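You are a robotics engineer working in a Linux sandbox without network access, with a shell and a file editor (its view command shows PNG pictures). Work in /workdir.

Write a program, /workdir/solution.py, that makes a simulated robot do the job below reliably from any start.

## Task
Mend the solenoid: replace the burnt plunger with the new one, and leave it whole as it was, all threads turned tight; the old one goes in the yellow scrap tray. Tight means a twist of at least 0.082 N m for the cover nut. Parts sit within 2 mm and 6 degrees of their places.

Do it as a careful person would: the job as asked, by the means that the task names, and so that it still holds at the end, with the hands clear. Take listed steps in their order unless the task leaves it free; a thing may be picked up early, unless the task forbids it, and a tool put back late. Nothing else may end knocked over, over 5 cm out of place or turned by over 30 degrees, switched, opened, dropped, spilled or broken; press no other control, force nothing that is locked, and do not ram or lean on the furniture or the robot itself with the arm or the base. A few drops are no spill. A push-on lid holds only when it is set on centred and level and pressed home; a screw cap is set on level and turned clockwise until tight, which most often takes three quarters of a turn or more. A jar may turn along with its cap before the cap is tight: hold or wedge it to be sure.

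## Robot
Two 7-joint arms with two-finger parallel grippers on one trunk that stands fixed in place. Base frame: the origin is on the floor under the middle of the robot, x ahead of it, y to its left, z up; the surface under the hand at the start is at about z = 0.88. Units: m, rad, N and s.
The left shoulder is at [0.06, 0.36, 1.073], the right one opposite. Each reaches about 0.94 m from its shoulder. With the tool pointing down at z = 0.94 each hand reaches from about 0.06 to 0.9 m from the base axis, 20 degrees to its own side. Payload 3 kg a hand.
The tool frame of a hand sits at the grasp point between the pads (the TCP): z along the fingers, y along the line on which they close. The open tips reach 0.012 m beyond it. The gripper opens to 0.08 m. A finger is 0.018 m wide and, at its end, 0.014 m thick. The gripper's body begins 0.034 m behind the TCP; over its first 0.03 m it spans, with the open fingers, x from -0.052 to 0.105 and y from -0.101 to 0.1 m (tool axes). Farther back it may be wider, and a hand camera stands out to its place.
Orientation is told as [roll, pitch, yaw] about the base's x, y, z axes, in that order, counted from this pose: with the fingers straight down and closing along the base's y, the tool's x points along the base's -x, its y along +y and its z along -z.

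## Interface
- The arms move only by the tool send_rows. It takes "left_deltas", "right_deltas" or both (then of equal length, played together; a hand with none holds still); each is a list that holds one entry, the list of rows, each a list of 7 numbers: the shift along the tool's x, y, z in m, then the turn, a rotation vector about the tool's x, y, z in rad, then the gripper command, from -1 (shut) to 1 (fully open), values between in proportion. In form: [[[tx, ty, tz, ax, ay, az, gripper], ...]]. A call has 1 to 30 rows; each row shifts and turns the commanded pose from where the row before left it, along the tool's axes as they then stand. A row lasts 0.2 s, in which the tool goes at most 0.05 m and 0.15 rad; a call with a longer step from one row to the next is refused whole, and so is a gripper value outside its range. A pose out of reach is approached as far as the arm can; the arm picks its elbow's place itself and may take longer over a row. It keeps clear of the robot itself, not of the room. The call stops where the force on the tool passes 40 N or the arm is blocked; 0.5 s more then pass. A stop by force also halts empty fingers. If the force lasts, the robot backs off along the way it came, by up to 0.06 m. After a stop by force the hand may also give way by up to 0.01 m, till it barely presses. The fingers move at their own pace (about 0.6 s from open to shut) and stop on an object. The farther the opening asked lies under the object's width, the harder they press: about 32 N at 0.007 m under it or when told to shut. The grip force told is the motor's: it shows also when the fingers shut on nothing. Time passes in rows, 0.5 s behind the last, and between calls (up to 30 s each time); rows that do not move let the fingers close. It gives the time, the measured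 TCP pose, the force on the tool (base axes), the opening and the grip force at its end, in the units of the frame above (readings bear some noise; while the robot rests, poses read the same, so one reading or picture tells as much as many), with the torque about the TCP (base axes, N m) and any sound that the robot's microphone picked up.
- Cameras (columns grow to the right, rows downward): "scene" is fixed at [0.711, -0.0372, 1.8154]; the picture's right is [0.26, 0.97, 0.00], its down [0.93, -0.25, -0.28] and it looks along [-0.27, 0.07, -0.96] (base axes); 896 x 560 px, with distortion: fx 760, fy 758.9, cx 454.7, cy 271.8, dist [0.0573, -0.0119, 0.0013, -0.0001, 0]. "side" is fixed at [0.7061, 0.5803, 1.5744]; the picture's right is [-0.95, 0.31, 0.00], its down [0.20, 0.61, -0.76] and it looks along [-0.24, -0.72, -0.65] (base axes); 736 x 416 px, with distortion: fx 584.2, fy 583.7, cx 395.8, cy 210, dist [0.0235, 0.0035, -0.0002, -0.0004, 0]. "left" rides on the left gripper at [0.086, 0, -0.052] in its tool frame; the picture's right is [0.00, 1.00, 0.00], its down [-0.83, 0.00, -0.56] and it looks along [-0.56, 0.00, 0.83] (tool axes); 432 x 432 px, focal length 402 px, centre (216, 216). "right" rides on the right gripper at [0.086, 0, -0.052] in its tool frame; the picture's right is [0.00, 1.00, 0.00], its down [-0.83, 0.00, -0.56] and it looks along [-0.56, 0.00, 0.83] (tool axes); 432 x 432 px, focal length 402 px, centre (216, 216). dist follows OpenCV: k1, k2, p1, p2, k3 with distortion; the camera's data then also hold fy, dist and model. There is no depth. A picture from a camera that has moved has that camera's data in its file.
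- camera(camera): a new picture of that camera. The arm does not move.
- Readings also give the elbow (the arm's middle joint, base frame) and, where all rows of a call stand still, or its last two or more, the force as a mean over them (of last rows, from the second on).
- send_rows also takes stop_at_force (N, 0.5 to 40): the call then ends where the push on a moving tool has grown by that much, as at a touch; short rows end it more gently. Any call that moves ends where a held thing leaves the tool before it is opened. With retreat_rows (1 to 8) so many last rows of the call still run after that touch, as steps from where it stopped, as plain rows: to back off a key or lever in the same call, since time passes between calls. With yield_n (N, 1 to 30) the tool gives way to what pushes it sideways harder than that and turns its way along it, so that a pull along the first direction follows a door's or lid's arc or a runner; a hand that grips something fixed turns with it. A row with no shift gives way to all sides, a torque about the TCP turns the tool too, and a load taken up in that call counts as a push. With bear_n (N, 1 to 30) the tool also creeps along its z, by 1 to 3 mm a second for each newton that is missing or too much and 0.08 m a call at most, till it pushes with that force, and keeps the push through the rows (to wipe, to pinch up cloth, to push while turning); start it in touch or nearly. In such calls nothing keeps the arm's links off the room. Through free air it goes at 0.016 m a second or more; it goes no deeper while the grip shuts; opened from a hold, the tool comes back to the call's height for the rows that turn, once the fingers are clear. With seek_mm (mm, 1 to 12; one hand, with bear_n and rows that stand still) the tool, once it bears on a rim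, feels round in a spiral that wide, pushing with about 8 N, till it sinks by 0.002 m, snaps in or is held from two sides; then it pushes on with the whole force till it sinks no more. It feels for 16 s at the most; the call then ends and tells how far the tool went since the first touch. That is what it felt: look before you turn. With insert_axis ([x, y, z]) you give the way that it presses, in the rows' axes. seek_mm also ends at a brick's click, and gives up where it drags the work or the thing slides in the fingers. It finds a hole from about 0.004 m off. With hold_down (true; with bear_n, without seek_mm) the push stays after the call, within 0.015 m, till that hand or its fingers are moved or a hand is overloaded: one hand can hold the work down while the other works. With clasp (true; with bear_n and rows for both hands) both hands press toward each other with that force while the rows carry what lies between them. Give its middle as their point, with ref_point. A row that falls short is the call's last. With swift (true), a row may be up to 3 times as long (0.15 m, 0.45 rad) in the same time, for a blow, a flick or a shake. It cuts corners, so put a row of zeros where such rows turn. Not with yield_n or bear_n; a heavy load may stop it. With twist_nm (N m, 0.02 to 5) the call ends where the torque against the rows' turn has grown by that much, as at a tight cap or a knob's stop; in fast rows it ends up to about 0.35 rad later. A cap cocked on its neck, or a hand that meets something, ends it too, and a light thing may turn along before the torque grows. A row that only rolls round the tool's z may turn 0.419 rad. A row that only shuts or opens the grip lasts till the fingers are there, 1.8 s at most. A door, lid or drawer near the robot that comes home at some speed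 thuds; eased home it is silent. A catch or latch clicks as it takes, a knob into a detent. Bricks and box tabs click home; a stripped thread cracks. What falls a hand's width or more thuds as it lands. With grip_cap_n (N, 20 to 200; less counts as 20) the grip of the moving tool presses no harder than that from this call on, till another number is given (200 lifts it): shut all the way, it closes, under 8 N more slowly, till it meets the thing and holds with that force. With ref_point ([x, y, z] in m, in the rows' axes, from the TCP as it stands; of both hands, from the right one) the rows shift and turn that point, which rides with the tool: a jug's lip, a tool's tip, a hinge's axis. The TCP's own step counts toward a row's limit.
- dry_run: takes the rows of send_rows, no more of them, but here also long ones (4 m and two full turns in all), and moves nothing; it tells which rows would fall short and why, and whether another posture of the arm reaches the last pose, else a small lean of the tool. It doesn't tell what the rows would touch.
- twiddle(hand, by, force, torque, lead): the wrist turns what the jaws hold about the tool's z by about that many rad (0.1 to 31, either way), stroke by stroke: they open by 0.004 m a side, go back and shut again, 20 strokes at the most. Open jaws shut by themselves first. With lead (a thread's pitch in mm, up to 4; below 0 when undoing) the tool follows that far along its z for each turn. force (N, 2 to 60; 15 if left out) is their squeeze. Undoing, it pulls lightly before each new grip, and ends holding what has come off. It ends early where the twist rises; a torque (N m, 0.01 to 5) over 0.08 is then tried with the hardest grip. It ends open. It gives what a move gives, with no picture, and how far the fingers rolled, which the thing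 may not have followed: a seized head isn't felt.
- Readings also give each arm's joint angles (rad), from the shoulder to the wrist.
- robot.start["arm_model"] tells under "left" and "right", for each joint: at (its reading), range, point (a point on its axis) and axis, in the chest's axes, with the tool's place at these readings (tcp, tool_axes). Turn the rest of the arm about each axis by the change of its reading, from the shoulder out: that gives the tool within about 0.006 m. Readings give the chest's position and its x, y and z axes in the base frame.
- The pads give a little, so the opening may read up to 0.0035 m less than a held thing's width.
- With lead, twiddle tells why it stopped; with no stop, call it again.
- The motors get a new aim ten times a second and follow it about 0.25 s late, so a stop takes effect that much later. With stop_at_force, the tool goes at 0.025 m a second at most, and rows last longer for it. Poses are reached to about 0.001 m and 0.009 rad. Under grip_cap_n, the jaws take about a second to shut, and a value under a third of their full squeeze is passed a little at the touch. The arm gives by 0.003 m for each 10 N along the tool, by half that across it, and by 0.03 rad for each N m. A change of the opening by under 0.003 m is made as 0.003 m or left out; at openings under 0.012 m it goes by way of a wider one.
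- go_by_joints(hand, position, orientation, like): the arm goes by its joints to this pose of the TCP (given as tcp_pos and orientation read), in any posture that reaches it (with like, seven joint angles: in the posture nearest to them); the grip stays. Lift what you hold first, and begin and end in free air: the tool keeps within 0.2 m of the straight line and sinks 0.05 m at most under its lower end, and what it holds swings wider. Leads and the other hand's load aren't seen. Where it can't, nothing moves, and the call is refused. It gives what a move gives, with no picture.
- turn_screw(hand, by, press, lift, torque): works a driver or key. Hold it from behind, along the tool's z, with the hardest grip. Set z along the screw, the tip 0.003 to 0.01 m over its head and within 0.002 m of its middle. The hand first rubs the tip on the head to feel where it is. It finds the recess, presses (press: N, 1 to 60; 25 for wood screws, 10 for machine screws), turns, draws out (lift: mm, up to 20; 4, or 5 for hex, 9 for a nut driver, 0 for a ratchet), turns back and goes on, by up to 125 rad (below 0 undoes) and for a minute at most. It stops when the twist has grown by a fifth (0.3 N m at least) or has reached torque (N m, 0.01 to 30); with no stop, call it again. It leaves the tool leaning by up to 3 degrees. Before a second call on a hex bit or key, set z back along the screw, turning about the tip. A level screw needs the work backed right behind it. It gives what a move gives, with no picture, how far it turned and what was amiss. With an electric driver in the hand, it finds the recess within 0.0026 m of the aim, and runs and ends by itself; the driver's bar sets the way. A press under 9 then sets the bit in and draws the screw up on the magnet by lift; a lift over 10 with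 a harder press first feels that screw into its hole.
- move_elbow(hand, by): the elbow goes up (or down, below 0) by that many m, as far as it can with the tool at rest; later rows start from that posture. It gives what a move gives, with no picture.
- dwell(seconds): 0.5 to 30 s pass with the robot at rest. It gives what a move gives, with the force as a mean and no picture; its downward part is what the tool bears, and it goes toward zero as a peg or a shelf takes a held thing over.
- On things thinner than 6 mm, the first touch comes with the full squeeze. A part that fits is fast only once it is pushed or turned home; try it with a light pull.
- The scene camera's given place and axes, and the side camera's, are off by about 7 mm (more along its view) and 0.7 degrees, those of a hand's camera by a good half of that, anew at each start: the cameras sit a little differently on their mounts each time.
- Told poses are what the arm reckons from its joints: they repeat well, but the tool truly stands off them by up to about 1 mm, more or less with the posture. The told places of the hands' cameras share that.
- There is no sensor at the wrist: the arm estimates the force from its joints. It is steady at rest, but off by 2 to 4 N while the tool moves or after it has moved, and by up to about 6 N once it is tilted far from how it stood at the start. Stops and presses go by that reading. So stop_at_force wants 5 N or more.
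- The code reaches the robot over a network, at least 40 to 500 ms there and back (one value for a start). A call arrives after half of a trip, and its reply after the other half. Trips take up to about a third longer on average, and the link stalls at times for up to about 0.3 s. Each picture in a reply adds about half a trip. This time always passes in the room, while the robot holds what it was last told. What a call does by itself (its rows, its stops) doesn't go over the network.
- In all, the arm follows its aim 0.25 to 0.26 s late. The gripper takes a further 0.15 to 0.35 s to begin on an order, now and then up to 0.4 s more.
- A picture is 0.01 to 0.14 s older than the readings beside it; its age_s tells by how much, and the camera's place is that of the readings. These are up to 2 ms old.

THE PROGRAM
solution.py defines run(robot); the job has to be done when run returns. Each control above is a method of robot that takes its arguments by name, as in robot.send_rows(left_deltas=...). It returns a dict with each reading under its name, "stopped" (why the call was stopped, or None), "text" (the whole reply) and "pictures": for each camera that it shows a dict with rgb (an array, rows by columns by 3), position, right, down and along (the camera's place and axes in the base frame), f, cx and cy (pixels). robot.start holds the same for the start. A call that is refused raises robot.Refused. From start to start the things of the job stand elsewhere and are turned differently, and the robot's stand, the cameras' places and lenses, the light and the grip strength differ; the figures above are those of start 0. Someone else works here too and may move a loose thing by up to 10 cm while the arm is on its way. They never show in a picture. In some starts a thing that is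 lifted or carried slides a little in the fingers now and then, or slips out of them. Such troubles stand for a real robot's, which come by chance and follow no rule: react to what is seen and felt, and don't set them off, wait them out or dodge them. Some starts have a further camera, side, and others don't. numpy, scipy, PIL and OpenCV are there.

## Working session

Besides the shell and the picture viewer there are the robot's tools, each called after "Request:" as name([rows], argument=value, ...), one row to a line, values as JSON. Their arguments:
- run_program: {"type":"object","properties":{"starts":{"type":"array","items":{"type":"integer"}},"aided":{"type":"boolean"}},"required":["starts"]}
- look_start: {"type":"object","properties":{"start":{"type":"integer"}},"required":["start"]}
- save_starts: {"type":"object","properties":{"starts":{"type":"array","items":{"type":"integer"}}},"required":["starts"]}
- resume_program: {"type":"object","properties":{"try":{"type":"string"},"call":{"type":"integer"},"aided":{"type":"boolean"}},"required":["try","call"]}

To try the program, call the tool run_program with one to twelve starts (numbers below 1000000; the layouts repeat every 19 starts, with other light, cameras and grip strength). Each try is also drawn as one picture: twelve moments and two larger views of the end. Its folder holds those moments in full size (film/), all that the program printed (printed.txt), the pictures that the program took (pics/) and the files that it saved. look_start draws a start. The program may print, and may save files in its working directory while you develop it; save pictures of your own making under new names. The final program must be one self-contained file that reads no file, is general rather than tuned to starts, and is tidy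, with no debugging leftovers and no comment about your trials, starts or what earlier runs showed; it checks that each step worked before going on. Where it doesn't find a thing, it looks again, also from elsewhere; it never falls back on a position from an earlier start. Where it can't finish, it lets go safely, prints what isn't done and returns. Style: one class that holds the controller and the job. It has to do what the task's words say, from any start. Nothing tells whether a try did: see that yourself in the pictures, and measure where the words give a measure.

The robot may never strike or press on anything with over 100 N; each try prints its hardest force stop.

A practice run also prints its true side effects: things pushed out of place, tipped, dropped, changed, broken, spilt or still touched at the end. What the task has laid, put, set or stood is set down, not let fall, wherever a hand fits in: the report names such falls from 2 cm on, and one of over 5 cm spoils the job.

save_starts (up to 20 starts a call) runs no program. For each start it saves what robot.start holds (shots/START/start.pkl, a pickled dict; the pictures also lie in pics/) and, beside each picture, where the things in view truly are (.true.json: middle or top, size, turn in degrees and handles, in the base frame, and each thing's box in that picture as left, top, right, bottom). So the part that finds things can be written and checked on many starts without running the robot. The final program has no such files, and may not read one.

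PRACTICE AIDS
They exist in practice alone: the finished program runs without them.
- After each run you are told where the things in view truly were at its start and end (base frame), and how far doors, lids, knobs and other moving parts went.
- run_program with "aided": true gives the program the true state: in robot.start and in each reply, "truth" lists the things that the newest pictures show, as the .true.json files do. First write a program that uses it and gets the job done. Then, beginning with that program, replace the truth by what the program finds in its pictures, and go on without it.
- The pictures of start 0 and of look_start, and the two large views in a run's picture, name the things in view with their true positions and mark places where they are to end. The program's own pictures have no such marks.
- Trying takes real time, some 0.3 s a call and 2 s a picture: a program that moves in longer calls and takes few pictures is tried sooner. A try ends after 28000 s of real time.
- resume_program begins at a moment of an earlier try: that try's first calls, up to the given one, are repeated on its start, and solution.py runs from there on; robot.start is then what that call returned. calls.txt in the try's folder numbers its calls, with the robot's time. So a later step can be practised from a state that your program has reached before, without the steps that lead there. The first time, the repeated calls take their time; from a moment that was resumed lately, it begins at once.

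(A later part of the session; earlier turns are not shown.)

```bash
cd /workdir; cat src/d_find.py
```

```text
# ---------------------------------------------------------------- finding things

GOOD_FIT = 0.55


def standing_slack(kind, height=0.002):
    return np.array([0.01, 0.01, height, 1e-3, 1e-3, 0.2 if kind.period else 1e-3])


def line_up(view, kind, guess, hidden=(), reach=36):
    """Turns and shifts the model over the picture until its outline runs along the part's colour, then fits it."""
    shifts = np.dstack(np.meshgrid(*[np.arange(-reach, reach + 1, 2.0)] * 2)).reshape(-1, 1, 2)
    best, start = 0.0, None
    for yaw in np.arange(0, kind.period, np.pi / 21) if kind.period else [0.0]:
        pose = frame(guess.t, guess.R @ rotation(yaw * UP))
        score, count = np.zeros(len(shifts)), 0
        for colour, (_, pixels, normals) in model_edges(view, kind.model, pose, hidden).items():
            sure, pixels, normals = colour_maps(view, colour)[0], pixels[::2], normals[::2]
            score += (sample(sure, pixels + shifts - 2.5 * normals) - sample(sure, pixels + shifts + 2.5 * normals)).sum(1)
            count += len(pixels)
        if score.max() / max(count, 20) > best:
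            best, middle = score.max() / max(count, 20), outward(pose, kind.centre * UP)
            moved = unproject(view, project(view, middle) + shifts[score.argmax(), 0], middle[2])
            start = frame(pose.t + moved - middle, pose.R)
    return start and refine(view, kind.model, start, standing_slack(kind), hidden=hidden)


def find_part(view, kind, table, hidden=()):
    """The places in the picture where such a part may stand on the table, the best fit first."""
    mask = cv2.morphologyEx(np.uint8(colour_maps(view, kind.colour)[0] > 0.5), cv2.MORPH_CLOSE, np.ones((3, 3)))
    _, _, stats, centres = cv2.connectedComponentsWithStats(mask)
    points = unproject(view, centres[1:], table + kind.centre)
    area = stats[1:, cv2.CC_STAT_AREA] * (inward(view.camera, points)[:, 2] / view.f) ** 2
    share = area / max(cv2.contourArea(np.float32(solid.loops[0])) for solid in kind.model if solid.colour == kind.colour)
    likely = [i for i in np.argsort(np.abs(np.log(share / 0.8)))[:6] if 0.12 < share[i] < 6 and stats[i + 1, cv2.CC_STAT_AREA] > 60]
    fits = [line_up(view, kind, frame(at_height(points[i], table)), hidden) for i in likely]
    return sorted((fit for fit in fits if fit), key=lambda fit: -fit.quality)


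def track(view, kind, pose, hidden=()):
    """The part's pose if it stands about where it did, with its yaw counted on from the old one."""
    fit = refine(view, kind.model, pose, standing_slack(kind), (10, 6, 3, 2), hidden)
    if fit.quality < GOOD_FIT:
        fit = line_up(view, kind, pose, hidden)
    return counted_on(fit, pose, kind) if fit and fit.quality >= GOOD_FIT else None


def counted_on(fit, old, kind):
    turn = yaw_of(old) - yaw_of(fit)
    pose = upright(fit.t, yaw_of(old) - (wrap(turn, kind.period) if kind.period else 0.0))
    pose.quality = fit.quality
    return pose


def hull(kind, pose):
    return outward(pose, np.vstack([at_height(1.05 * solid.loops[0], z) for solid in kind.model for z in solid.z]))


NUT_CELL = 0.2 * MM


def plane_patch(view, pose, half, cell):
    """The log brightness of a square of the pose's xy plane; rows run along its x."""
    marks = np.arange(-round(half / cell), round(half / cell) + 1) * cell
    pixels = project(view, outward(pose, at_height(np.dstack(np.meshgrid(marks, marks, indexing='ij')), 0.0)))
    return np.float32(np.log(sample(view.grey, pixels) + 15)), marks, pixels


def nut_pattern(cell):
    """A nut's end face, with the camera toward the last rows: a dark hole, a light ring and a gleaming chamfer."""
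    marks = np.arange(-round(7 * MM / cell), round(7 * MM / cell) + 1) * cell / MM
    x, y = np.meshgrid(marks, marks, indexing='ij')
    r = np.hypot(x, y) + 1e-6
    pattern = np.select([r < 3.25, r < 5.0, r < 6.2], [-1.0, 0.45, 0.2 + 0.7 * np.maximum(x / r, 0)], 0.0)
    return cv2.GaussianBlur(np.float32(pattern), (0, 0), max(0.3 * MM / cell, 0.5))


def facing_camera(view, point):
    return upright(point, bearing(view.camera.t - point))


def nut_near(view, top, reach):
    """The middle of the upper face of a standing nut within reach of top, and how well it fits the pattern."""
    plane, pattern = facing_camera(view, top), nut_pattern(NUT_CELL)
    patch, marks, _ = plane_patch(view, plane, reach + 7 * MM, NUT_CELL)
    score = cv2.matchTemplate(patch, pattern, cv2.TM_CCOEFF_NORMED)
    peak = np.array(np.unravel_index(score.argmax(), score.shape)) + len(pattern) // 2
    return outward(plane, at_height(marks[peak], 0.0)), score.max()


def nut_yaw(view, top):
    """The direction of a corner of a standing nut, from its six sides and the edges between them."""
    def contrast(points, tangents, normals):
        pixels, across = image_normals(view, points, tangents, normals)
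        return np.log((sample(view.grey, (pixels + across)[None]) + 15) / (sample(view.grey, (pixels - across)[None]) + 15)).mean()

    def score(yaw):
        toward, total, steps = bearing(view.camera.t - top), 0.0, np.linspace(-1, 1, 7)[:, None]
        for corner in yaw + np.arange(6) * TURN / 6:
            out, side = at_height(heading(corner), 0.0), at_height(heading(corner + TURN / 12), 0.0)
            if np.cos(corner - toward) > -0.45:
                total += abs(contrast(top + 6.85 * MM * out + (3 * steps - 5.5) * MM * UP, UP, at_height(heading(toward + np.pi / 2), 0.0))) ** 0.5
            if np.cos(corner + TURN / 12 - toward) < 0:
                total += abs(contrast(top + (6 * side + 2.6 * steps * np.cross(UP, side) - 0.4 * UP) * MM, np.cross(UP, side), side)) ** 0.5
        return total

    return max(np.arange(0, TURN / 6, TURN / 144), key=score)


# ---------------------------------------------------------------- grey things that have fallen or been moved

GOOD_EDGES = 0.2


def changed_places(before, after, cells, known):
    """The middles of the patches of table that differ between two like views, apart from the hulls of known things."""
    shades, shown = [], True
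    for view in (before, after):
        pixels = project(view, cells)
        shades.append(sample(cv2.GaussianBlur(np.log(view.image[..., 2] + 20), (0, 0), 1), pixels))
        unhidden = cv2.erode(paint(view, known + finger_hulls(view), np.ones_like(view.grey), 0), np.ones((9, 9)))
        shown = shown & inside(view, pixels, 8) & (sample(unhidden, pixels) > 0.5)
    change = shades[1] - shades[0]
    change = cv2.GaussianBlur(np.abs(change - np.median(change[shown])) * shown, (0, 0), 1.5)
    count, labels = cv2.connectedComponents(cv2.dilate(np.uint8(change > 0.13), np.ones((3, 3))))
    return [np.average(cells[labels == label], 0, change[labels == label] ** 2) for label in range(1, count)]


def wires(kind):
    """Points on the model's edges, their tangents, the normals of the two faces that meet there, and which are sharp."""
    rows = []
    for solid in kind.model:
        for hole, loop in enumerate(solid.loops):
            along = at_height(np.roll(loop, -1, 0) - loop, 0.0)
            along /= np.linalg.norm(along, axis=1, keepdims=True)
            side, up = np.cross(along, UP), np.tile(UP, (len(loop), 1))
            for z, end in zip(solid.z, (-up, up)):
                rows.append(np.c_[at_height((loop + np.roll(loop, -1, 0)) / 2, z), along, end, end / 2 if hole else side])
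            for z in [] if hole else np.arange(solid.z[0] + 0.6 * MM, solid.z[1], 1.4 * MM):
                rows.append(np.c_[at_height(loop, z), up, side, np.roll(side, 1, 0)])
    points, tangents, first, second = np.split(np.vstack(rows), 4, axis=1)
    return points, tangents, first, second, (first * second).sum(1) < 0.7


def edge_scores(view, edges, pose, shifts, blur):
    """How well the picture's edges run along the model's, for each shift of the pose."""
    points, tangents, first, second, sharp = edges
    front = [((inward(pose, view.camera.t) - points) * normals).sum(1) > 0 for normals in (first, second)]
    shown = np.where(sharp, front[0] | front[1], front[0] != front[1])
    points, tangents = outward(pose, points[shown]), tangents[shown] @ pose.R.T
    pixels, across = image_normals(view, points, tangents, np.cross(tangents, points - view.camera.t))
    middle = points.mean(0)
    if blur not in view.maps:
        shade = cv2.GaussianBlur(np.log(view.image[..., 2] + 15), (0, 0), blur * view.f / np.linalg.norm(middle - view.camera.t))
        view.maps[blur] = np.float32(np.gradient(shade))
    spots = pixels + (project(view, middle + shifts) - project(view, middle))[:, None]
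    down, right = (sample(slope, spots) for slope in view.maps[blur])
    steep, along = np.abs(right * across[:, 0] + down * across[:, 1]), np.abs(right * across[:, 1] - down * across[:, 0])
    return ((steep - along) / (steep + along + 0.01)).mean(1)


def resting_pose(kind, place, yaw, lying):
    """The part with its middle over a place on the table; if it is lying, its top points the way of yaw."""
    if not lying:
        return upright(place, yaw)
    axes = rotation((yaw + np.pi / 2) * UP) @ rotation([kind.tilt, 0, 0])
    return frame(place + kind.lying * UP - axes[:, 2] * kind.height / 2, axes)


def is_lying(pose):
    return tilt_of(pose) > 1.0


def fit_resting(views, kind, place, lying):
    """The pose near a place on the table in which the part fits the edges in all the views best."""
    edges, yaw, span, swing = wires(kind), 0.0, 0.028, np.pi if lying else (kind.period or 0.0) / 2
    for step, turn in ((1.3 * MM, 0.2), (0.6 * MM, 0.07), (0.25 * MM, 0.035)):
        shifts = at_height(np.dstack(np.meshgrid(*[np.arange(-span, span + step / 2, step)] * 2)).reshape(-1, 2), 0.0)
        yaws = yaw + np.arange(-swing, swing + 1e-6, turn)
        scores = np.mean([[edge_scores(view, edges, resting_pose(kind, place, trial, lying), shifts, step / 2)
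                           for trial in yaws] for view in views], 0)
        turned, shifted = np.unravel_index(scores.argmax(), scores.shape)
        place, yaw, span, swing = place + shifts[shifted], yaws[turned], 2 * step, swing and 1.4 * turn
    pose = resting_pose(kind, place, yaw, lying)
    pose.quality = scores.max()
    return pose


# ---------------------------------------------------------------- the hand camera's mount

def finger_marks(gap):
    """Points on the fingers in tool axes, and the normals of their edges: pad against backing, and the tips."""
    seams = [[8.5, side * (gap / 2 / MM + 9.44), z, 0, side, 0] for side in (-1, 1) for z in np.linspace(-4, 8, 10)]
    tips = [[8.5, side * (gap / 2 / MM + y), 10.45, 0, 0, 1] for side in (-1, 1) for y in np.linspace(3, 12.5, 10)]
    marks = np.array(seams + tips)
    return marks[:, :3] * MM, marks[:, 3:]


def finger_slopes(view, mount, shifts, offsets):
    """For each shift of the mount and each finger mark, the steepness of the picture at these offsets across the edge."""
    points, normals = finger_marks(view.gap)
    held = Record(**{**vars(view), 'camera': mount})
    _, across = image_normals(held, points, np.cross(normals, [1, 0, 0]), normals)
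    pixels = project(held, points - shifts[:, None])
    spots = pixels[:, :, None] + offsets[:, None] * across[:, None]
    slope = sample(view.grey, spots + across[:, None]) - sample(view.grey, spots - across[:, None])
    return np.where(normals[:, 2:] > 0, np.abs(slope), slope) * inside(view, pixels)[..., None], pixels, across


def mount_by_fingers(views, mount):
    """Shifts the mount until the fingers appear where they are in all the pictures."""
    for span, count in ((0.012, 25), (0.0012, 13)):
        shifts = np.stack(np.meshgrid(*[np.linspace(-span, span, count)] * 3), -1).reshape(-1, 3)
        slopes = [finger_slopes(view, mount, shifts, np.arange(-1.0, 2) * (span > 0.005) * 1.5)[0].max(2) for view in views]
        mount = frame(mount.t + shifts[np.sqrt(np.clip(slopes, 0, 60)).sum((0, 2)).argmax()], mount.R)
    return mount


def mount_by_solenoid(views, fits, mount):
    """Adjusts the mount so that the fingers and the solenoid agree in all views; gives the mount and the solenoid."""
    fingers, offsets = [], np.arange(-3, 3.1, 0.5)
    for view in views:
        slope, pixels, across = finger_slopes(view, mount, np.zeros((1, 3)), offsets)
        shift, found = strongest_step(slope[0], 0.4, offsets)
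        fingers.append((finger_marks(view.gap)[0][found], (pixels[0] + shift[:, None] * across)[found], across[found]))

    def unpack(x):
        return compose(mount, frame(x[:3], rotation(x[3:6]))), upright(fits[0].t + x[6:9], yaw_of(fits[0]) + x[9])

    def errors(x):
        trial, solenoid = unpack(x)
        parts = [x[:3] / 0.003, x[3:6] / 0.006, x[10:] / (0.25 * MM)]
        for view, fit, marks, stray in zip(views, fits, fingers, x[10:].reshape(-1, 3)):
            seen = Record(**{**vars(view), 'camera': compose(view.tool, trial)})
            turned = upright(solenoid.t + stray, yaw_of(fit) + wrap(yaw_of(solenoid) - yaw_of(fit), TURN / 3))
            pixels = np.r_[misfit(seen, turned, fit.matches), misfit(seen, view.tool, marks) / 0.7]
            parts.append(pixels / (1 + (pixels / 1.5) ** 2) ** 0.25)
        return np.concatenate(parts)

    return unpack(least_squares(errors, np.zeros(10 + 3 * len(views)), x_scale=MM).x)


# ---------------------------------------------------------------- free room on the table

MAP_CELL = 2 * MM


def map_value(layer, corner, points):
    return sample(np.float32(layer), ((points[..., :2] - corner) / MAP_CELL)[..., ::-1])


def bare_table(views, cells):
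    """The cells that are grey and look alike from one view to the next, and for each view those it shows so."""
    grains, seen, grey = [], [], []
    for view in views:
        pixels = project(view, cells)
        shade = sample(cv2.GaussianBlur(np.log(view.grey + 10), (0, 0), 0.7), pixels)
        grains.append(shade - cv2.GaussianBlur(shade, (0, 0), 3))
        unhidden = cv2.erode(paint(view, finger_hulls(view), np.ones_like(view.grey), 0), np.ones((15, 15)))
        seen.append(inside(view, pixels, 8) & (sample(unhidden, pixels) > 0.5))
        grey.append(sample(view.hsv[1], pixels) < 0.22)
    votes, voters = np.zeros((2, len(views), *cells.shape[:2]), np.float32)
    for i in range(len(views)):
        for j in range(max(i - 3, 0), i):
            both, energy = (cv2.GaussianBlur(m, (0, 0), 4) for m in (2 * grains[i] * grains[j], grains[i] ** 2 + grains[j] ** 2))
            votes[[i, j]] += seen[i] & seen[j] & grey[i] & grey[j] & (both > 0.55 * energy)
            voters[[i, j]] += seen[i] & seen[j]
    bare = cv2.medianBlur(np.uint8(votes.sum(0) > 0.45 * voters.sum(0)), 5)
    bare = cv2.morphologyEx(bare, cv2.MORPH_OPEN, np.ones((9, 9))) > 0
    return bare, bare & (votes > 0)


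def map_table(views, table, centre, half=0.5):
    """For each cell, the bare room round it and the height above which some view looks through to bare table."""
    marks = np.arange(-half, half, MAP_CELL)
    cells = at_height(np.dstack(np.meshgrid(marks, marks, indexing='ij')) + centre[:2], table)
    corner = cells[0, 0, :2]
    bare, shown = bare_table(views, cells)
    # What lies between the robot and the table's near edge is open air.
    sector = np.int32((np.arctan2(cells[..., 1], cells[..., 0]) + np.pi) / 0.02)
    distance, edge = apart(cells, np.zeros(2)), np.full(sector.max() + 1, np.inf)
    np.minimum.at(edge, sector[bare], distance[bare])
    air = (distance < edge[sector] + 0.01) & np.isfinite(edge[sector])
    heights = np.full(bare.shape, 0.2, np.float32)
    for level in (0.115, 0.09, 0.045):
        for view, mask in zip(views, shown):
            eye = view.camera.t
            behind = eye + (cells - eye) * (eye[2] - table) / (eye[2] - table - level)
            heights[map_value(mask, corner, behind) > 0.5] = level
    heights[bare | air] = 0.0
    room = cv2.distanceTransform(np.pad(np.uint8(bare), 1), cv2.DIST_L2, 5)[1:-1, 1:-1] * MAP_CELL
    return Record(cells=cells, corner=corner, room=room, heights=cv2.medianBlur(heights, 5))
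```

```bash
cd /workdir; cat src/c_vision.py; cat v/dv.py; cat v/ed.py; cat lm.py; cat v/u5.py | head -30
```

```text
# ---------------------------------------------------------------- pictures

# hue, hue tolerance, least saturation, and a mix of R, G, B that is zero on any grey
COLOURS = {'blue': (220, 20, 0.45, (-1, 0, 1)), 'gold': (48, 12, 0.35, (0.5, 0.5, -1)),
           'red': (356, 14, 0.5, (1, -0.5, -0.5)), 'orange': (23, 10, 0.45, (1, 0, -1)),
           'yellow': (52, 10, 0.65, (0.5, 0.5, -1))}


def camera_pose(picture):
    axes = np.c_[picture['right'], picture['down'], picture['along']]
    return frame(picture['position'], Rotation.from_matrix(axes).as_matrix())


def make_view(picture, camera, tool=None, gap=0.0):
    """A picture made ready for measuring: no distortion, greys balanced, with the camera's pose."""
    f, cx, cy, rgb = picture['f'], picture['cx'] - 0.5, picture['cy'] - 0.5, picture['rgb']
    if picture.get('dist') is not None:
        lens = np.array([[f, 0, cx], [0, picture.get('fy', f), cy], [0, 0, 1]])
        rgb = cv2.undistort(rgb, lens, np.float64(picture['dist']), None, np.array([[f, 0, cx], [0, f, cy], [0, 0, 1]]))
    image = np.float32(rgb)
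    some = image[::4, ::4].reshape(-1, 3)
    greys = some[(some.min(1) > 30) & (some.max(1) < 235) & (some.min(1) > 0.7 * some.max(1))]
    if len(greys) > 200:
        image /= np.median(greys / greys.mean(1, keepdims=True), 0)
    image = cv2.GaussianBlur(image, (0, 0), 0.7)
    return Record(image=image, grey=image.mean(2), hsv=cv2.split(cv2.cvtColor(image / 255, cv2.COLOR_RGB2HSV)), maps={},
                  f=f, centre=np.array([cx, cy]), size=np.array(rgb.shape[1::-1]), camera=camera, tool=tool, gap=gap)


def colour_maps(view, colour):
    """How surely each pixel has this colour, and how strongly."""
    if colour not in view.maps:
        hue, tolerance, saturation, mix = COLOURS[colour]
        h, s, v = view.hsv
        sure = (np.clip((tolerance - np.abs(wrap(h - hue, 360))) / 4 + 0.5, 0, 1)
                * np.clip((s - saturation) / 0.15 + 0.5, 0, 1) * np.clip((v - 0.08) / 0.06, 0, 1))
        view.maps[colour] = np.float32(sure), view.image @ np.float32(mix)
    return view.maps[colour]


def project(view, points):
    local = inward(view.camera, points)
    return view.f * local[..., :2] / np.maximum(local[..., 2:], 1e-3) + view.centre


def unproject(view, pixels, z):
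    ray = at_height((pixels - view.centre) / view.f, 1.0) @ view.camera.R.T
    return view.camera.t + ray * (z - view.camera.t[2]) / np.minimum(ray[..., 2:], -1e-3)


def inside(view, pixels, margin=5):
    return ((pixels > margin) & (pixels < view.size - 1 - margin)).all(-1)


def sample(image, pixels):
    grid = np.float32(pixels).reshape(len(pixels), -1, 2)
    values = cv2.remap(image, grid, None, cv2.INTER_LINEAR, borderMode=cv2.BORDER_REPLICATE)
    return values.reshape(pixels.shape[:-1])


def finger_hulls(view):
    if view.tool is None:
        return []
    outline = ((-1, 13), (15.5, 13), (-1, -30), (20, -8), (40, -30))
    return [outward(view.tool, np.array([[x * MM, side * (view.gap / 2 + y * MM), z * MM]
                                         for x in (-9.5, 9.5) for y, z in outline])) for side in (-1, 1)]


def paint(view, hulls, canvas, value):
    for hull in hulls:
        cv2.fillConvexPoly(canvas, cv2.convexHull(np.int32(np.clip(project(view, hull), -9e3, 9e3))), value)
    return canvas


def image_normals(view, points, tangents, normals):
    pixels = project(view, points)
    along = project(view, points + 1e-4 * tangents) - pixels
    across = along[:, ::-1] * [1, -1] / (np.linalg.norm(along, axis=1, keepdims=True) + 1e-9)
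    side = ((project(view, points + 1e-4 * normals) - pixels) * across).sum(1, keepdims=True)
    return pixels, across * np.sign(side)


def silhouette(solid, eye):
    """Points of a prism's outline as seen from eye, with their tangents and outward normals."""
    near, far = solid.z[::-1] if eye[2] > np.mean(solid.z) else solid.z
    points, tangents, normals = [], [], []
    for number, loop in enumerate(solid.loops):
        tangent = at_height(np.roll(loop, -1, 0) - np.roll(loop, 1, 0), 0.0)
        tangent /= np.linalg.norm(tangent, axis=1, keepdims=True)
        normal = np.cross(tangent, UP)
        facing = ((eye[:2] - loop) * normal[:, :2]).sum(1) > 0
        points.append(at_height(loop, np.where(facing, far, near)))
        tangents.append(tangent)
        normals.append(normal)
        heights = np.arange(solid.z[0] + MM, solid.z[1] - MM, 1.2 * MM)
        for i in np.flatnonzero(facing != np.roll(facing, 1)) if number == 0 else []:
            points.append(at_height(np.tile(loop[i], (len(heights), 1)), heights))
            tangents.append(np.tile(UP, (len(heights), 1)))
            normals.append(np.tile(normal[i], (len(heights), 1)))
    return np.vstack(points), np.vstack(tangents), np.vstack(normals)


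def model_edges(view, model, pose, hidden=()):
    """The model's visible colour edges, by colour: their points, pixels and normals (pointing off the colour)."""
    eye = inward(pose, view.camera.t)
    model = sorted(model, key=lambda s: (s.z[0] * np.sign(eye[2]), -apart(s.loops[0].mean(0), eye)))
    ids = np.zeros(view.grey.shape, np.uint8)
    for number, solid in enumerate(model, 1):
        low, high = ([np.int32(16 * np.clip(project(view, outward(pose, at_height(loop, z))), -2e3, 2e3))
                      for loop in solid.loops] for z in solid.z)
        for a, b in zip(low, high):
            for wall in np.stack([a, np.roll(a, 1, 0), np.roll(b, 1, 0), b], 1):
                cv2.fillConvexPoly(ids, wall, number, cv2.LINE_8, 4)
        cv2.fillPoly(ids, high if eye[2] > solid.z[0] else low, number, cv2.LINE_8, 4)
    paint(view, [*hidden, *finger_hulls(view)], ids, 255)
    colours = np.array(['none'] + [solid.colour for solid in model] + ['none'] * (255 - len(model)))
    groups = {}
    for number, solid in enumerate(model, 1):
        if not solid.measured:
            continue
        points, tangents, normals = silhouette(solid, eye)
        pixels, across = image_normals(view, outward(pose, points), tangents @ pose.R.T, normals @ pose.R.T)
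        own, near, far = (ids[tuple(np.clip(np.int32(pixels + step * across + 0.5), 0, view.size - 1).T[::-1])]
                          for step in (-1.5, 1.7, 3.5))
        free = inside(view, pixels) & (own == number) & (near < number) & (far < number)
        for colour in COLOURS:
            if colour == solid.colour:
                keep, sign = free & (colours[near] != colour) & (colours[far] != colour), 1
            else:
                keep, sign = free & (colours[near] == colour) & (colours[far] == colour) & (solid.colour == 'steel'), -1
            if keep.any():
                groups.setdefault(colour, []).append(np.c_[points, pixels, sign * across][keep])
    return {colour: np.split(np.vstack(rows), [3, 5], axis=1) for colour, rows in groups.items()}


def strongest_step(slope, weight, offsets):
    """Per row, the offset of the peak of slope that weight favours, and whether there is one."""
    rows, last = np.arange(len(slope)), slope.shape[1] - 2
    best = np.clip((slope * weight).argmax(1), 1, last)
    found = (slope * weight)[rows, best] > 4
    for _ in range(2):
        best = np.clip(best + (slope[rows, best + 1] > slope[rows, best]) - (slope[rows, best - 1] > slope[rows, best]), 1, last)
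    a, b, c = (slope[rows, best + step] for step in (-1, 0, 1))
    return offsets[best] + 0.25 * np.clip((a - c) / np.minimum(a - 2 * b + c, -1e-6), -1, 1), found & (b >= a) & (b >= c)


def match_edges(view, edges, reach):
    """Seeks each model edge within reach pixels; gives the points, pixels and normals of those found."""
    offsets = np.arange(-reach - 2, reach + 2.1, 0.5)
    rows = [np.zeros((0, 7))]
    for colour, (points, pixels, normals) in edges.items():
        sure, strength = (sample(m, pixels[:, None] + offsets[:, None] * normals[:, None]) for m in colour_maps(view, colour))
        weight = sure[:, :-8] * (1.15 - sure[:, 8:]) * np.exp(-0.5 * (offsets[4:-4] / (reach + 1)) ** 2)
        shift, found = strongest_step(strength[:, 2:-6] - strength[:, 6:-2], weight, offsets[4:-4])
        rows.append(np.c_[points, pixels + shift[:, None] * normals, normals][found])
    return np.split(np.vstack(rows), [3, 5], axis=1)


def misfit(view, pose, matches):
    points, pixels, normals = matches
    return ((pixels - project(view, outward(pose, points))) * normals).sum(1)


def refine(view, model, guess, slack, reaches=(6, 3, 2, 2), hidden=(), start=None):
    """Fits the model's edges to the picture. slack is how far the pose may stray from guess (x, y, z, then turns).

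    The pose comes back with its quality, the share of the visible edge points that lie on an edge in the picture.
    """
    pose, stiffness = start or guess, 1 / np.square(slack)
    for reach in reaches:
        edges = model_edges(view, model, pose, hidden)
        matches = points, _, normals = match_edges(view, edges, reach)
        for _ in range(3):
            world = outward(pose, points)
            local = inward(view.camera, world)
            slope = (view.f / local[:, 2:] * np.c_[normals, -(normals * local[:, :2]).sum(1) / local[:, 2]]) @ view.camera.R.T
            jacobian = np.c_[slope, np.cross(world - pose.t, slope)]
            error = misfit(view, pose, matches)
            weighted = jacobian.T / (1 + (error / (0.35 * reach)) ** 2) ** 2
            strayed = np.r_[pose.t - guess.t, rotation_vector(pose.R @ guess.R.T)]
            step = np.linalg.solve(weighted @ jacobian + np.diag(stiffness), weighted @ error - stiffness * strayed)
            pose = frame(pose.t + step[:3], rotation(step[3:]) @ pose.R)
    visible = sum(len(group[0]) for group in edges.values())
    tolerance = np.maximum(1.2, 0.35 * MM * view.f / inward(view.camera, outward(pose, matches[0]))[:, 2])
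    pose.quality = (np.abs(misfit(view, pose, matches)) < tolerance).sum() / max(visible, 40)
    pose.matches = matches
    return pose

import pickle,sys
exec(open('/workdir/src/a_geom.py').read())
import os
if os.path.exists('/workdir/src/b_parts.py'): exec(open('/workdir/src/b_parts.py').read())
exec(open('/workdir/src/c_vision.py').read())
if os.path.exists('/workdir/src/d_find.py'): exec(open('/workdir/src/d_find.py').read())
np.set_printoptions(precision=2,suppress=True,linewidth=170)
_a=np.arcsin(.5627); MOUNT=frame([.0865,0,-.0517],[[0,-np.cos(_a),-np.sin(_a)],[1,0,0],[0,-np.sin(_a),np.cos(_a)]])
CALS=pickle.load(open('/workdir/v/cals2.pkl','rb'))
RUNS=['012_start%d'%i for i in (3,5,6,7,8,12,14,17,18)]
def mount(r): c=CALS[r]; return compose(MOUNT,frame(c[:3],rotation(c[3:])))
def load(r):
    L=pickle.load(open(f'/workdir/runs/{r}/log.pkl','rb'))
    for e in L:
        if e['pic']['rgb'].ndim<3: e['pic']['rgb']=cv2.imdecode(e['pic']['rgb'],1)
    return L
def V(e,m=MOUNT):
    h=e['cam']
    if 'mount' in e and m is MOUNT: m=frame(*e['mount'])
    if h=='scene': v=make_view(e['pic'],camera_pose(e['pic']))
    else:
        tool=frame(e['read'][h+'_tcp_pos'],Rotation.from_euler('xyz',e['read'][h+'_orientation']).as_matrix()@np.diag([-1.,1,-1]))
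        v=make_view(e['pic'],compose(tool,m),tool,e['read'][h+'_finger_gap'])
    v.raw=e['pic']['rgb']; v.e=e; return v
def tr(e,name): return [t for t in e['truth'] if t['name']==name and 'centre' in t]
def truth(e,name):
    L=tr(e,name)
    if not L: return None
    t=L[0]; a=np.radians(t['yaw']+90); off={'solenoid body':.0052,'solenoid cover':.0073}.get(name,0)
    return upright(at_height(np.array(t['centre'][:2])-off*heading(a),t['foot_top_z'][0]),a)
def draw(v,model,pose,sc=2,crop=None,hidden=()):
    im=cv2.resize(v.raw,None,fx=sc,fy=sc,interpolation=cv2.INTER_CUBIC)
    for P,U,N in model_edges(v,model,pose,hidden).values():
        for u in U: cv2.circle(im,tuple(np.int32((u+.5)*sc)),1,(255,0,255),-1)
    if crop:
        c=np.int32(project(v,outward(pose,crop[1]*UP))*sc); w=crop[0]//2; im=np.pad(im,((w,w),(w,w),(0,0))); c=np.clip(c,0,432*sc-1); im=im[c[1]:c[1]+2*w,c[0]:c[0]+2*w]
    return im
def mont(ims,cols,name='/workdir/my/m.png'):
    ims=list(ims)
    while len(ims)%cols: ims.append(ims[0]*0)
    cv2.imwrite(name,np.vstack([np.hstack(ims[i:i+cols]) for i in range(0,len(ims),cols)])[...,::-1])
def sub(path, old, new, count=1):
    s=open(path).read(); assert old in s, old; open(path,'w').write(s.replace(old,new,count))
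def between(path,a,b,new):
    s=open(path).read(); i=s.index(a); j=s.index(b,i); open(path,'w').write(s[:i]+new+s[j:])
A,B,C,D,J=['/workdir/src/'+n+'.py' for n in ('a_geom','b_parts','c_vision','d_find','e_job')]
import sys,pickle
import cv2
dec=lambda a: a if a.ndim==3 else cv2.imdecode(a,1)
from PIL import Image, ImageDraw
log=pickle.load(open(sys.argv[1]+'/log.pkl','rb'))
cols=int(sys.argv[2]); sc=float(sys.argv[3]); sel=sys.argv[4:]
L=[(i,e) for i,e in enumerate(log) if not sel or e['tag'] in sel or str(i) in sel]
w=int(432*sc)
W=Image.new('RGB',(w*cols,w*((len(L)+cols-1)//cols)))
for k,(i,e) in enumerate(L):
    im=Image.fromarray(dec(e['pic']['rgb'])); im=im.resize((w,int(im.height*w/im.width)),Image.LANCZOS)
    ImageDraw.Draw(im).text((3,3),f"{i} {e['tag']}",fill=(255,0,255))
    W.paste(im,((k%cols)*w,(k//cols)*w))
W.save('my/m.png')
from dv import *
import time
def mapim(M,views,table):
    top=np.zeros((*M.room.shape,3),np.uint8)
    best=np.full(M.room.shape,9.)
    for v in views:
        px=project(v,M.cells); ok=inside(v,px); d=apart(M.cells,v.camera.t); ok&=d<best; best[ok]=d[ok]
        top[ok]=cv2.remap(v.raw,np.float32(px),None,cv2.INTER_LINEAR)[ok]
    col=np.zeros_like(top); col[M.heights>.15]=(255,0,0); col[(M.heights>.1)&(M.heights<.15)]=(255,128,0); col[(M.heights>.06)&(M.heights<.1)]=(255,255,0); col[(M.heights>.01)&(M.heights<.06)]=(0,255,255); col[M.room>0]=(0,255,0)
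    return np.uint8(top*.72+col*.28)
if __name__=='__main__':
    ims=[]
    for r in RUNS:
        log=load(r); vs=[V(e,mount(r)) for e in log if e['tag']=='survey']; c=truth(log[1],'solenoid body').t; t=time.time()
        M=map_table(vs,.88,c); print(round(time.time()-t,1),end=' '); ims.append(mapim(M,vs,.88)[50:450])
    mont(ims,3)
```

```bash
cd /workdir; for s in 8 17; do echo "== $s"; grep -E "twist|SETBACK|FAIL|STOP|SOUND" runs/018_start$s/trace.txt | cut -c1-260 | tail -32; done
```

```text
== 8
 853 c387 p89 twist 0.12 -30.2 ['fingers rolled: 1.047', 'strokes: 1']
 863 c391 p90 twist 0.12 -30.2 ['fingers rolled: 1.047', 'strokes: 1']
 878 c395 p91 twist 0.12 16.2 ['fingers rolled: 0.035', 'strokes: 2', 'stopped: the twist at the wrist rose to the torque asked for']
 891 c397 p91 twist 0.19 6.3 ['fingers rolled: 0.017', 'strokes: 2', 'stopped: the twist at the wrist rose to the torque asked for']
1031 c448 p102 twist 0.12 -30.5 ['fingers rolled: 1.047', 'strokes: 1']
1041 c452 p103 twist 0.12 -29.9 ['fingers rolled: 1.047', 'strokes: 1']
1056 c456 p104 twist 0.12 17.2 ['fingers rolled: 0.035', 'strokes: 2', 'stopped: the twist at the wrist rose to the torque asked for']
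1070 c458 p104 twist 0.19 -3.4 ['fingers rolled: 0.244', 'strokes: 2']
1075 c460 p104 twist 0.144 -12.0 ['fingers rolled: 0.157', 'strokes: 1']
1075 c460 p104 SETBACK the nut is not tight
1098 c471 p106 twist 0.12 7.0 ['fingers rolled: 0.384', 'strokes: 2', 'stopped: the twist at the wrist rose to the torque asked for']
1105 c473 p106 twist 0.19 -7.2 ['fingers rolled: 0.244', 'strokes: 1']
1110 c475 p106 twist 0.144 -15.7 ['fingers rolled: 0.157', 'strokes: 1']
1110 c475 p106 SETBACK the nut is not tight
1134 c486 p108 twist 0.12 6.6 ['fingers rolled: 0.384', 'strokes: 2', 'stopped: the twist at the wrist rose to the torque asked for']
1140 c488 p108 twist 0.19 -7.6 ['fingers rolled: 0.244', 'strokes: 1']
1146 c490 p108 twist 0.144 -16.2 ['fingers rolled: 0.157', 'strokes: 1']
1146 c490 p108 SETBACK the nut is not tight
1169 c501 p110 twist 0.12 6.9 ['fingers rolled: 0.384', 'strokes: 2', 'stopped: the twist at the wrist rose to the torque asked for']
1175 c503 p110 twist 0.19 -7.5 ['fingers rolled: 0.244', 'strokes: 1']
1181 c505 p110 twist 0.144 -15.9 ['fingers rolled: 0.157', 'strokes: 1']
1181 c505 p110 SETBACK the nut is not tight
1204 c516 p112 twist 0.12 5.4 ['fingers rolled: 0.384', 'strokes: 2', 'stopped: the twist at the wrist rose to the torque asked for']
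1211 c518 p112 twist 0.19 -8.8 ['fingers rolled: 0.244', 'strokes: 1']
1217 c520 p112 twist 0.144 -17.3 ['fingers rolled: 0.157', 'strokes: 1']
1217 c520 p112 SETBACK the nut is not tight
1240 c531 p114 twist 0.12 4.4 ['fingers rolled: 0.384', 'strokes: 2', 'stopped: the twist at the wrist rose to the torque asked for']
1254 c533 p114 twist 0.19 -11.3 ['fingers rolled: 0.244', 'strokes: 2']
1259 c535 p114 twist 0.144 -20.0 ['fingers rolled: 0.157', 'strokes: 1']
1259 c535 p114 SETBACK the nut is not tight
1259 c535 p114 FAIL it went wrong at every try
== 17
 898 c365 p87 twist 0.12 -30.3 ['fingers rolled: 1.047', 'strokes: 1']
 908 c369 p88 twist 0.12 -29.9 ['fingers rolled: 1.047', 'strokes: 1']
 924 c373 p89 twist 0.12 16.7 ['fingers rolled: 0.035', 'strokes: 2', 'stopped: the twist at the wrist rose to the torque asked for']
 938 c375 p89 twist 0.19 7.7 ['fingers rolled: 0.035', 'strokes: 2', 'stopped: the twist at the wrist rose to the torque asked for']
1094 c426 p100 twist 0.12 -30.2 ['fingers rolled: 1.047', 'strokes: 1']
1104 c430 p101 twist 0.12 -30.0 ['fingers rolled: 1.047', 'strokes: 1']
1120 c434 p102 twist 0.12 16.5 ['fingers rolled: 0.035', 'strokes: 2', 'stopped: the twist at the wrist rose to the torque asked for']
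1134 c436 p102 twist 0.19 -3.5 ['fingers rolled: 0.244', 'strokes: 2']
1140 c438 p102 twist 0.144 -12.0 ['fingers rolled: 0.157', 'strokes: 1']
1140 c438 p102 SETBACK the nut is not tight
1165 c449 p104 twist 0.12 7.7 ['fingers rolled: 0.384', 'strokes: 2', 'stopped: the twist at the wrist rose to the torque asked for']
1179 c451 p104 twist 0.19 -7.3 ['fingers rolled: 0.244', 'strokes: 2']
1185 c453 p104 twist 0.144 -16.3 ['fingers rolled: 0.157', 'strokes: 1']
1185 c453 p104 SETBACK the nut is not tight
1211 c464 p106 twist 0.12 5.7 ['fingers rolled: 0.384', 'strokes: 2', 'stopped: the twist at the wrist rose to the torque asked for']
1218 c466 p106 twist 0.19 -8.6 ['fingers rolled: 0.244', 'strokes: 1']
1224 c468 p106 twist 0.144 -17.1 ['fingers rolled: 0.157', 'strokes: 1']
1224 c468 p106 SETBACK the nut is not tight
1250 c479 p108 twist 0.12 5.4 ['fingers rolled: 0.384', 'strokes: 2', 'stopped: the twist at the wrist rose to the torque asked for']
1257 c481 p108 twist 0.19 -8.7 ['fingers rolled: 0.244', 'strokes: 1']
1263 c483 p108 twist 0.144 -17.1 ['fingers rolled: 0.157', 'strokes: 1']
1263 c483 p108 SETBACK the nut is not tight
1289 c494 p110 twist 0.12 4.3 ['fingers rolled: 0.384', 'strokes: 2', 'stopped: the twist at the wrist rose to the torque asked for']
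1296 c496 p110 twist 0.19 -9.9 ['fingers rolled: 0.244', 'strokes: 1']
1302 c498 p110 twist 0.144 -18.3 ['fingers rolled: 0.157', 'strokes: 1']
1302 c498 p110 SETBACK the nut is not tight
1328 c509 p112 twist 0.12 3.8 ['fingers rolled: 0.367', 'strokes: 2', 'stopped: the twist at the wrist rose to the torque asked for']
1335 c511 p112 twist 0.19 -10.9 ['fingers rolled: 0.244', 'strokes: 1']
1341 c513 p112 twist 0.144 -19.3 ['fingers rolled: 0.157', 'strokes: 1']
1341 c513 p112 SETBACK the nut is not tight
1341 c513 p112 FAIL it went wrong at every try
```

```bash
cd /workdir; for s in 2 4 6 9 10 18; do echo "== $s"; grep -E "twist" runs/018_start$s/trace.txt | grep -v "1.047" | sed -e "s/'stopped: the twist at the wrist rose to the torque asked for'/ROSE/" | cut -c1-120; done; sed -n '/c448 /,/c475 /p' runs/018_start8/trace.txt | cut -c1-160; cat runs/018_start8/calls.txt | sed -n '454,462p' | cut -c1-300
```

```text
== 2
 855 c366 p85 twist 0.12 17.7 ['fingers rolled: 0.035', 'strokes: 2', ROSE]
 868 c368 p85 twist 0.19 9.8 ['fingers rolled: 0.017', 'strokes: 2', ROSE]
1041 c427 p98 twist 0.12 16.5 ['fingers rolled: 0.035', 'strokes: 2', ROSE]
1053 c429 p98 twist 0.19 7.1 ['fingers rolled: 0.017', 'strokes: 2', ROSE]
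1224 c488 p111 twist 0.12 17.3 ['fingers rolled: 0.035', 'strokes: 2', ROSE]
1237 c490 p111 twist 0.19 7.4 ['fingers rolled: 0.017', 'strokes: 2', ROSE]
== 4
 895 c367 p88 twist 0.12 15.2 ['fingers rolled: 0.035', 'strokes: 2', ROSE]
 908 c369 p88 twist 0.19 6.3 ['fingers rolled: 0.017', 'strokes: 2', ROSE]
1085 c428 p101 twist 0.12 15.4 ['fingers rolled: 0.035', 'strokes: 2', ROSE]
1098 c430 p101 twist 0.19 5.9 ['fingers rolled: 0.035', 'strokes: 2', ROSE]
1279 c489 p114 twist 0.12 14.9 ['fingers rolled: 0.035', 'strokes: 2', ROSE]
1292 c491 p114 twist 0.19 1.4 ['fingers rolled: 0.017', 'strokes: 2', ROSE]
== 6
 843 c361 p85 twist 0.12 18.5 ['fingers rolled: 0.035', 'strokes: 2', ROSE]
 856 c363 p85 twist 0.19 9.4 ['fingers rolled: 0.035', 'strokes: 2', ROSE]
1028 c422 p98 twist 0.12 18.4 ['fingers rolled: 0.035', 'strokes: 2', ROSE]
1034 c424 p98 twist 0.19 4.3 ['fingers rolled: 0.244', 'strokes: 1']
1046 c426 p98 twist 0.144 1.8 ['fingers rolled: 0.017', 'strokes: 2', ROSE]
1216 c485 p111 twist 0.12 18.7 ['fingers rolled: 0.035', 'strokes: 2', ROSE]
1229 c487 p111 twist 0.19 8.6 ['fingers rolled: 0.017', 'strokes: 2', ROSE]
== 9
 909 c367 p86 twist 0.12 20.1 ['fingers rolled: 0.035', 'strokes: 2', ROSE]
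 922 c369 p86 twist 0.19 9.6 ['fingers rolled: 0.017', 'strokes: 2', ROSE]
1100 c428 p99 twist 0.12 16.1 ['fingers rolled: 0.035', 'strokes: 2', ROSE]
1112 c430 p99 twist 0.19 6.9 ['fingers rolled: 0.017', 'strokes: 2', ROSE]
1290 c489 p112 twist 0.12 17.1 ['fingers rolled: 0.035', 'strokes: 2', ROSE]
1303 c491 p112 twist 0.19 8.4 ['fingers rolled: 0.035', 'strokes: 2', ROSE]
== 10
 900 c368 p87 twist 0.12 20.2 ['fingers rolled: 0.035', 'strokes: 2', ROSE]
 912 c370 p87 twist 0.19 9.9 ['fingers rolled: 0.035', 'strokes: 2', ROSE]
1089 c429 p100 twist 0.12 16.7 ['fingers rolled: 0.035', 'strokes: 2', ROSE]
1102 c431 p100 twist 0.19 5.2 ['fingers rolled: 0.035', 'strokes: 2', ROSE]
1276 c490 p113 twist 0.12 18.5 ['fingers rolled: 0.035', 'strokes: 2', ROSE]
1289 c492 p113 twist 0.19 8.7 ['fingers rolled: 0.035', 'strokes: 2', ROSE]
== 18
 852 c369 p85 twist 0.12 19.7 ['fingers rolled: 0.035', 'strokes: 2', ROSE]
 865 c371 p85 twist 0.19 9.6 ['fingers rolled: 0.017', 'strokes: 2', ROSE]
1035 c430 p98 twist 0.12 15.5 ['fingers rolled: 0.035', 'strokes: 2', ROSE]
1048 c432 p98 twist 0.19 6.0 ['fingers rolled: 0.017', 'strokes: 2', ROSE]
1215 c491 p111 twist 0.12 16.4 ['fingers rolled: 0.035', 'strokes: 2', ROSE]
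1228 c493 p111 twist 0.19 8.0 ['fingers rolled: 0.035', 'strokes: 2', ROSE]
1031 c448 p102 twist 0.12 -30.5 ['fingers rolled: 1.047', 'strokes: 1']
1031 c449 p103 see solenoid 0.9691 [-0.77  0.04  0.55]
1041 c452 p103 twist 0.12 -29.9 ['fingers rolled: 1.047', 'strokes: 1']
1041 c453 p104 see solenoid 0.9468 [-0.18  0.12  0.21]
1056 c456 p104 twist 0.12 17.2 ['fingers rolled: 0.035', 'strokes: 2', 'stopped: the twist at the wrist rose to the torque asked for']
1070 c458 p104 twist 0.19 -3.4 ['fingers rolled: 0.244', 'strokes: 2']
1075 c460 p104 twist 0.144 -12.0 ['fingers rolled: 0.157', 'strokes: 1']
1075 c460 p104 SETBACK the nut is not tight
1079 c463 p105 see solenoid 0.9457 [ 0.39 -0.46 -0.12]
1082 c466 p106 see solenoid 0.8696 [ 0.21  0.3  -0.14]
1098 c471 p106 twist 0.12 7.0 ['fingers rolled: 0.384', 'strokes: 2', 'stopped: the twist at the wrist rose to the torque asked for']
1105 c473 p106 twist 0.19 -7.2 ['fingers rolled: 0.244', 'strokes: 1']
1110 c475 p106 twist 0.144 -15.7 ['fingers rolled: 0.157', 'strokes: 1']
454 1043.3 s send_rows
455 1044.5 s send_rows
456 1056.0 s twiddle
457 1057.1 s send_rows
458 1069.5 s twiddle
459 1070.6 s send_rows
460 1075.2 s twiddle
461 1077.1 s send_rows
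462 1078.9 s send_rows
```

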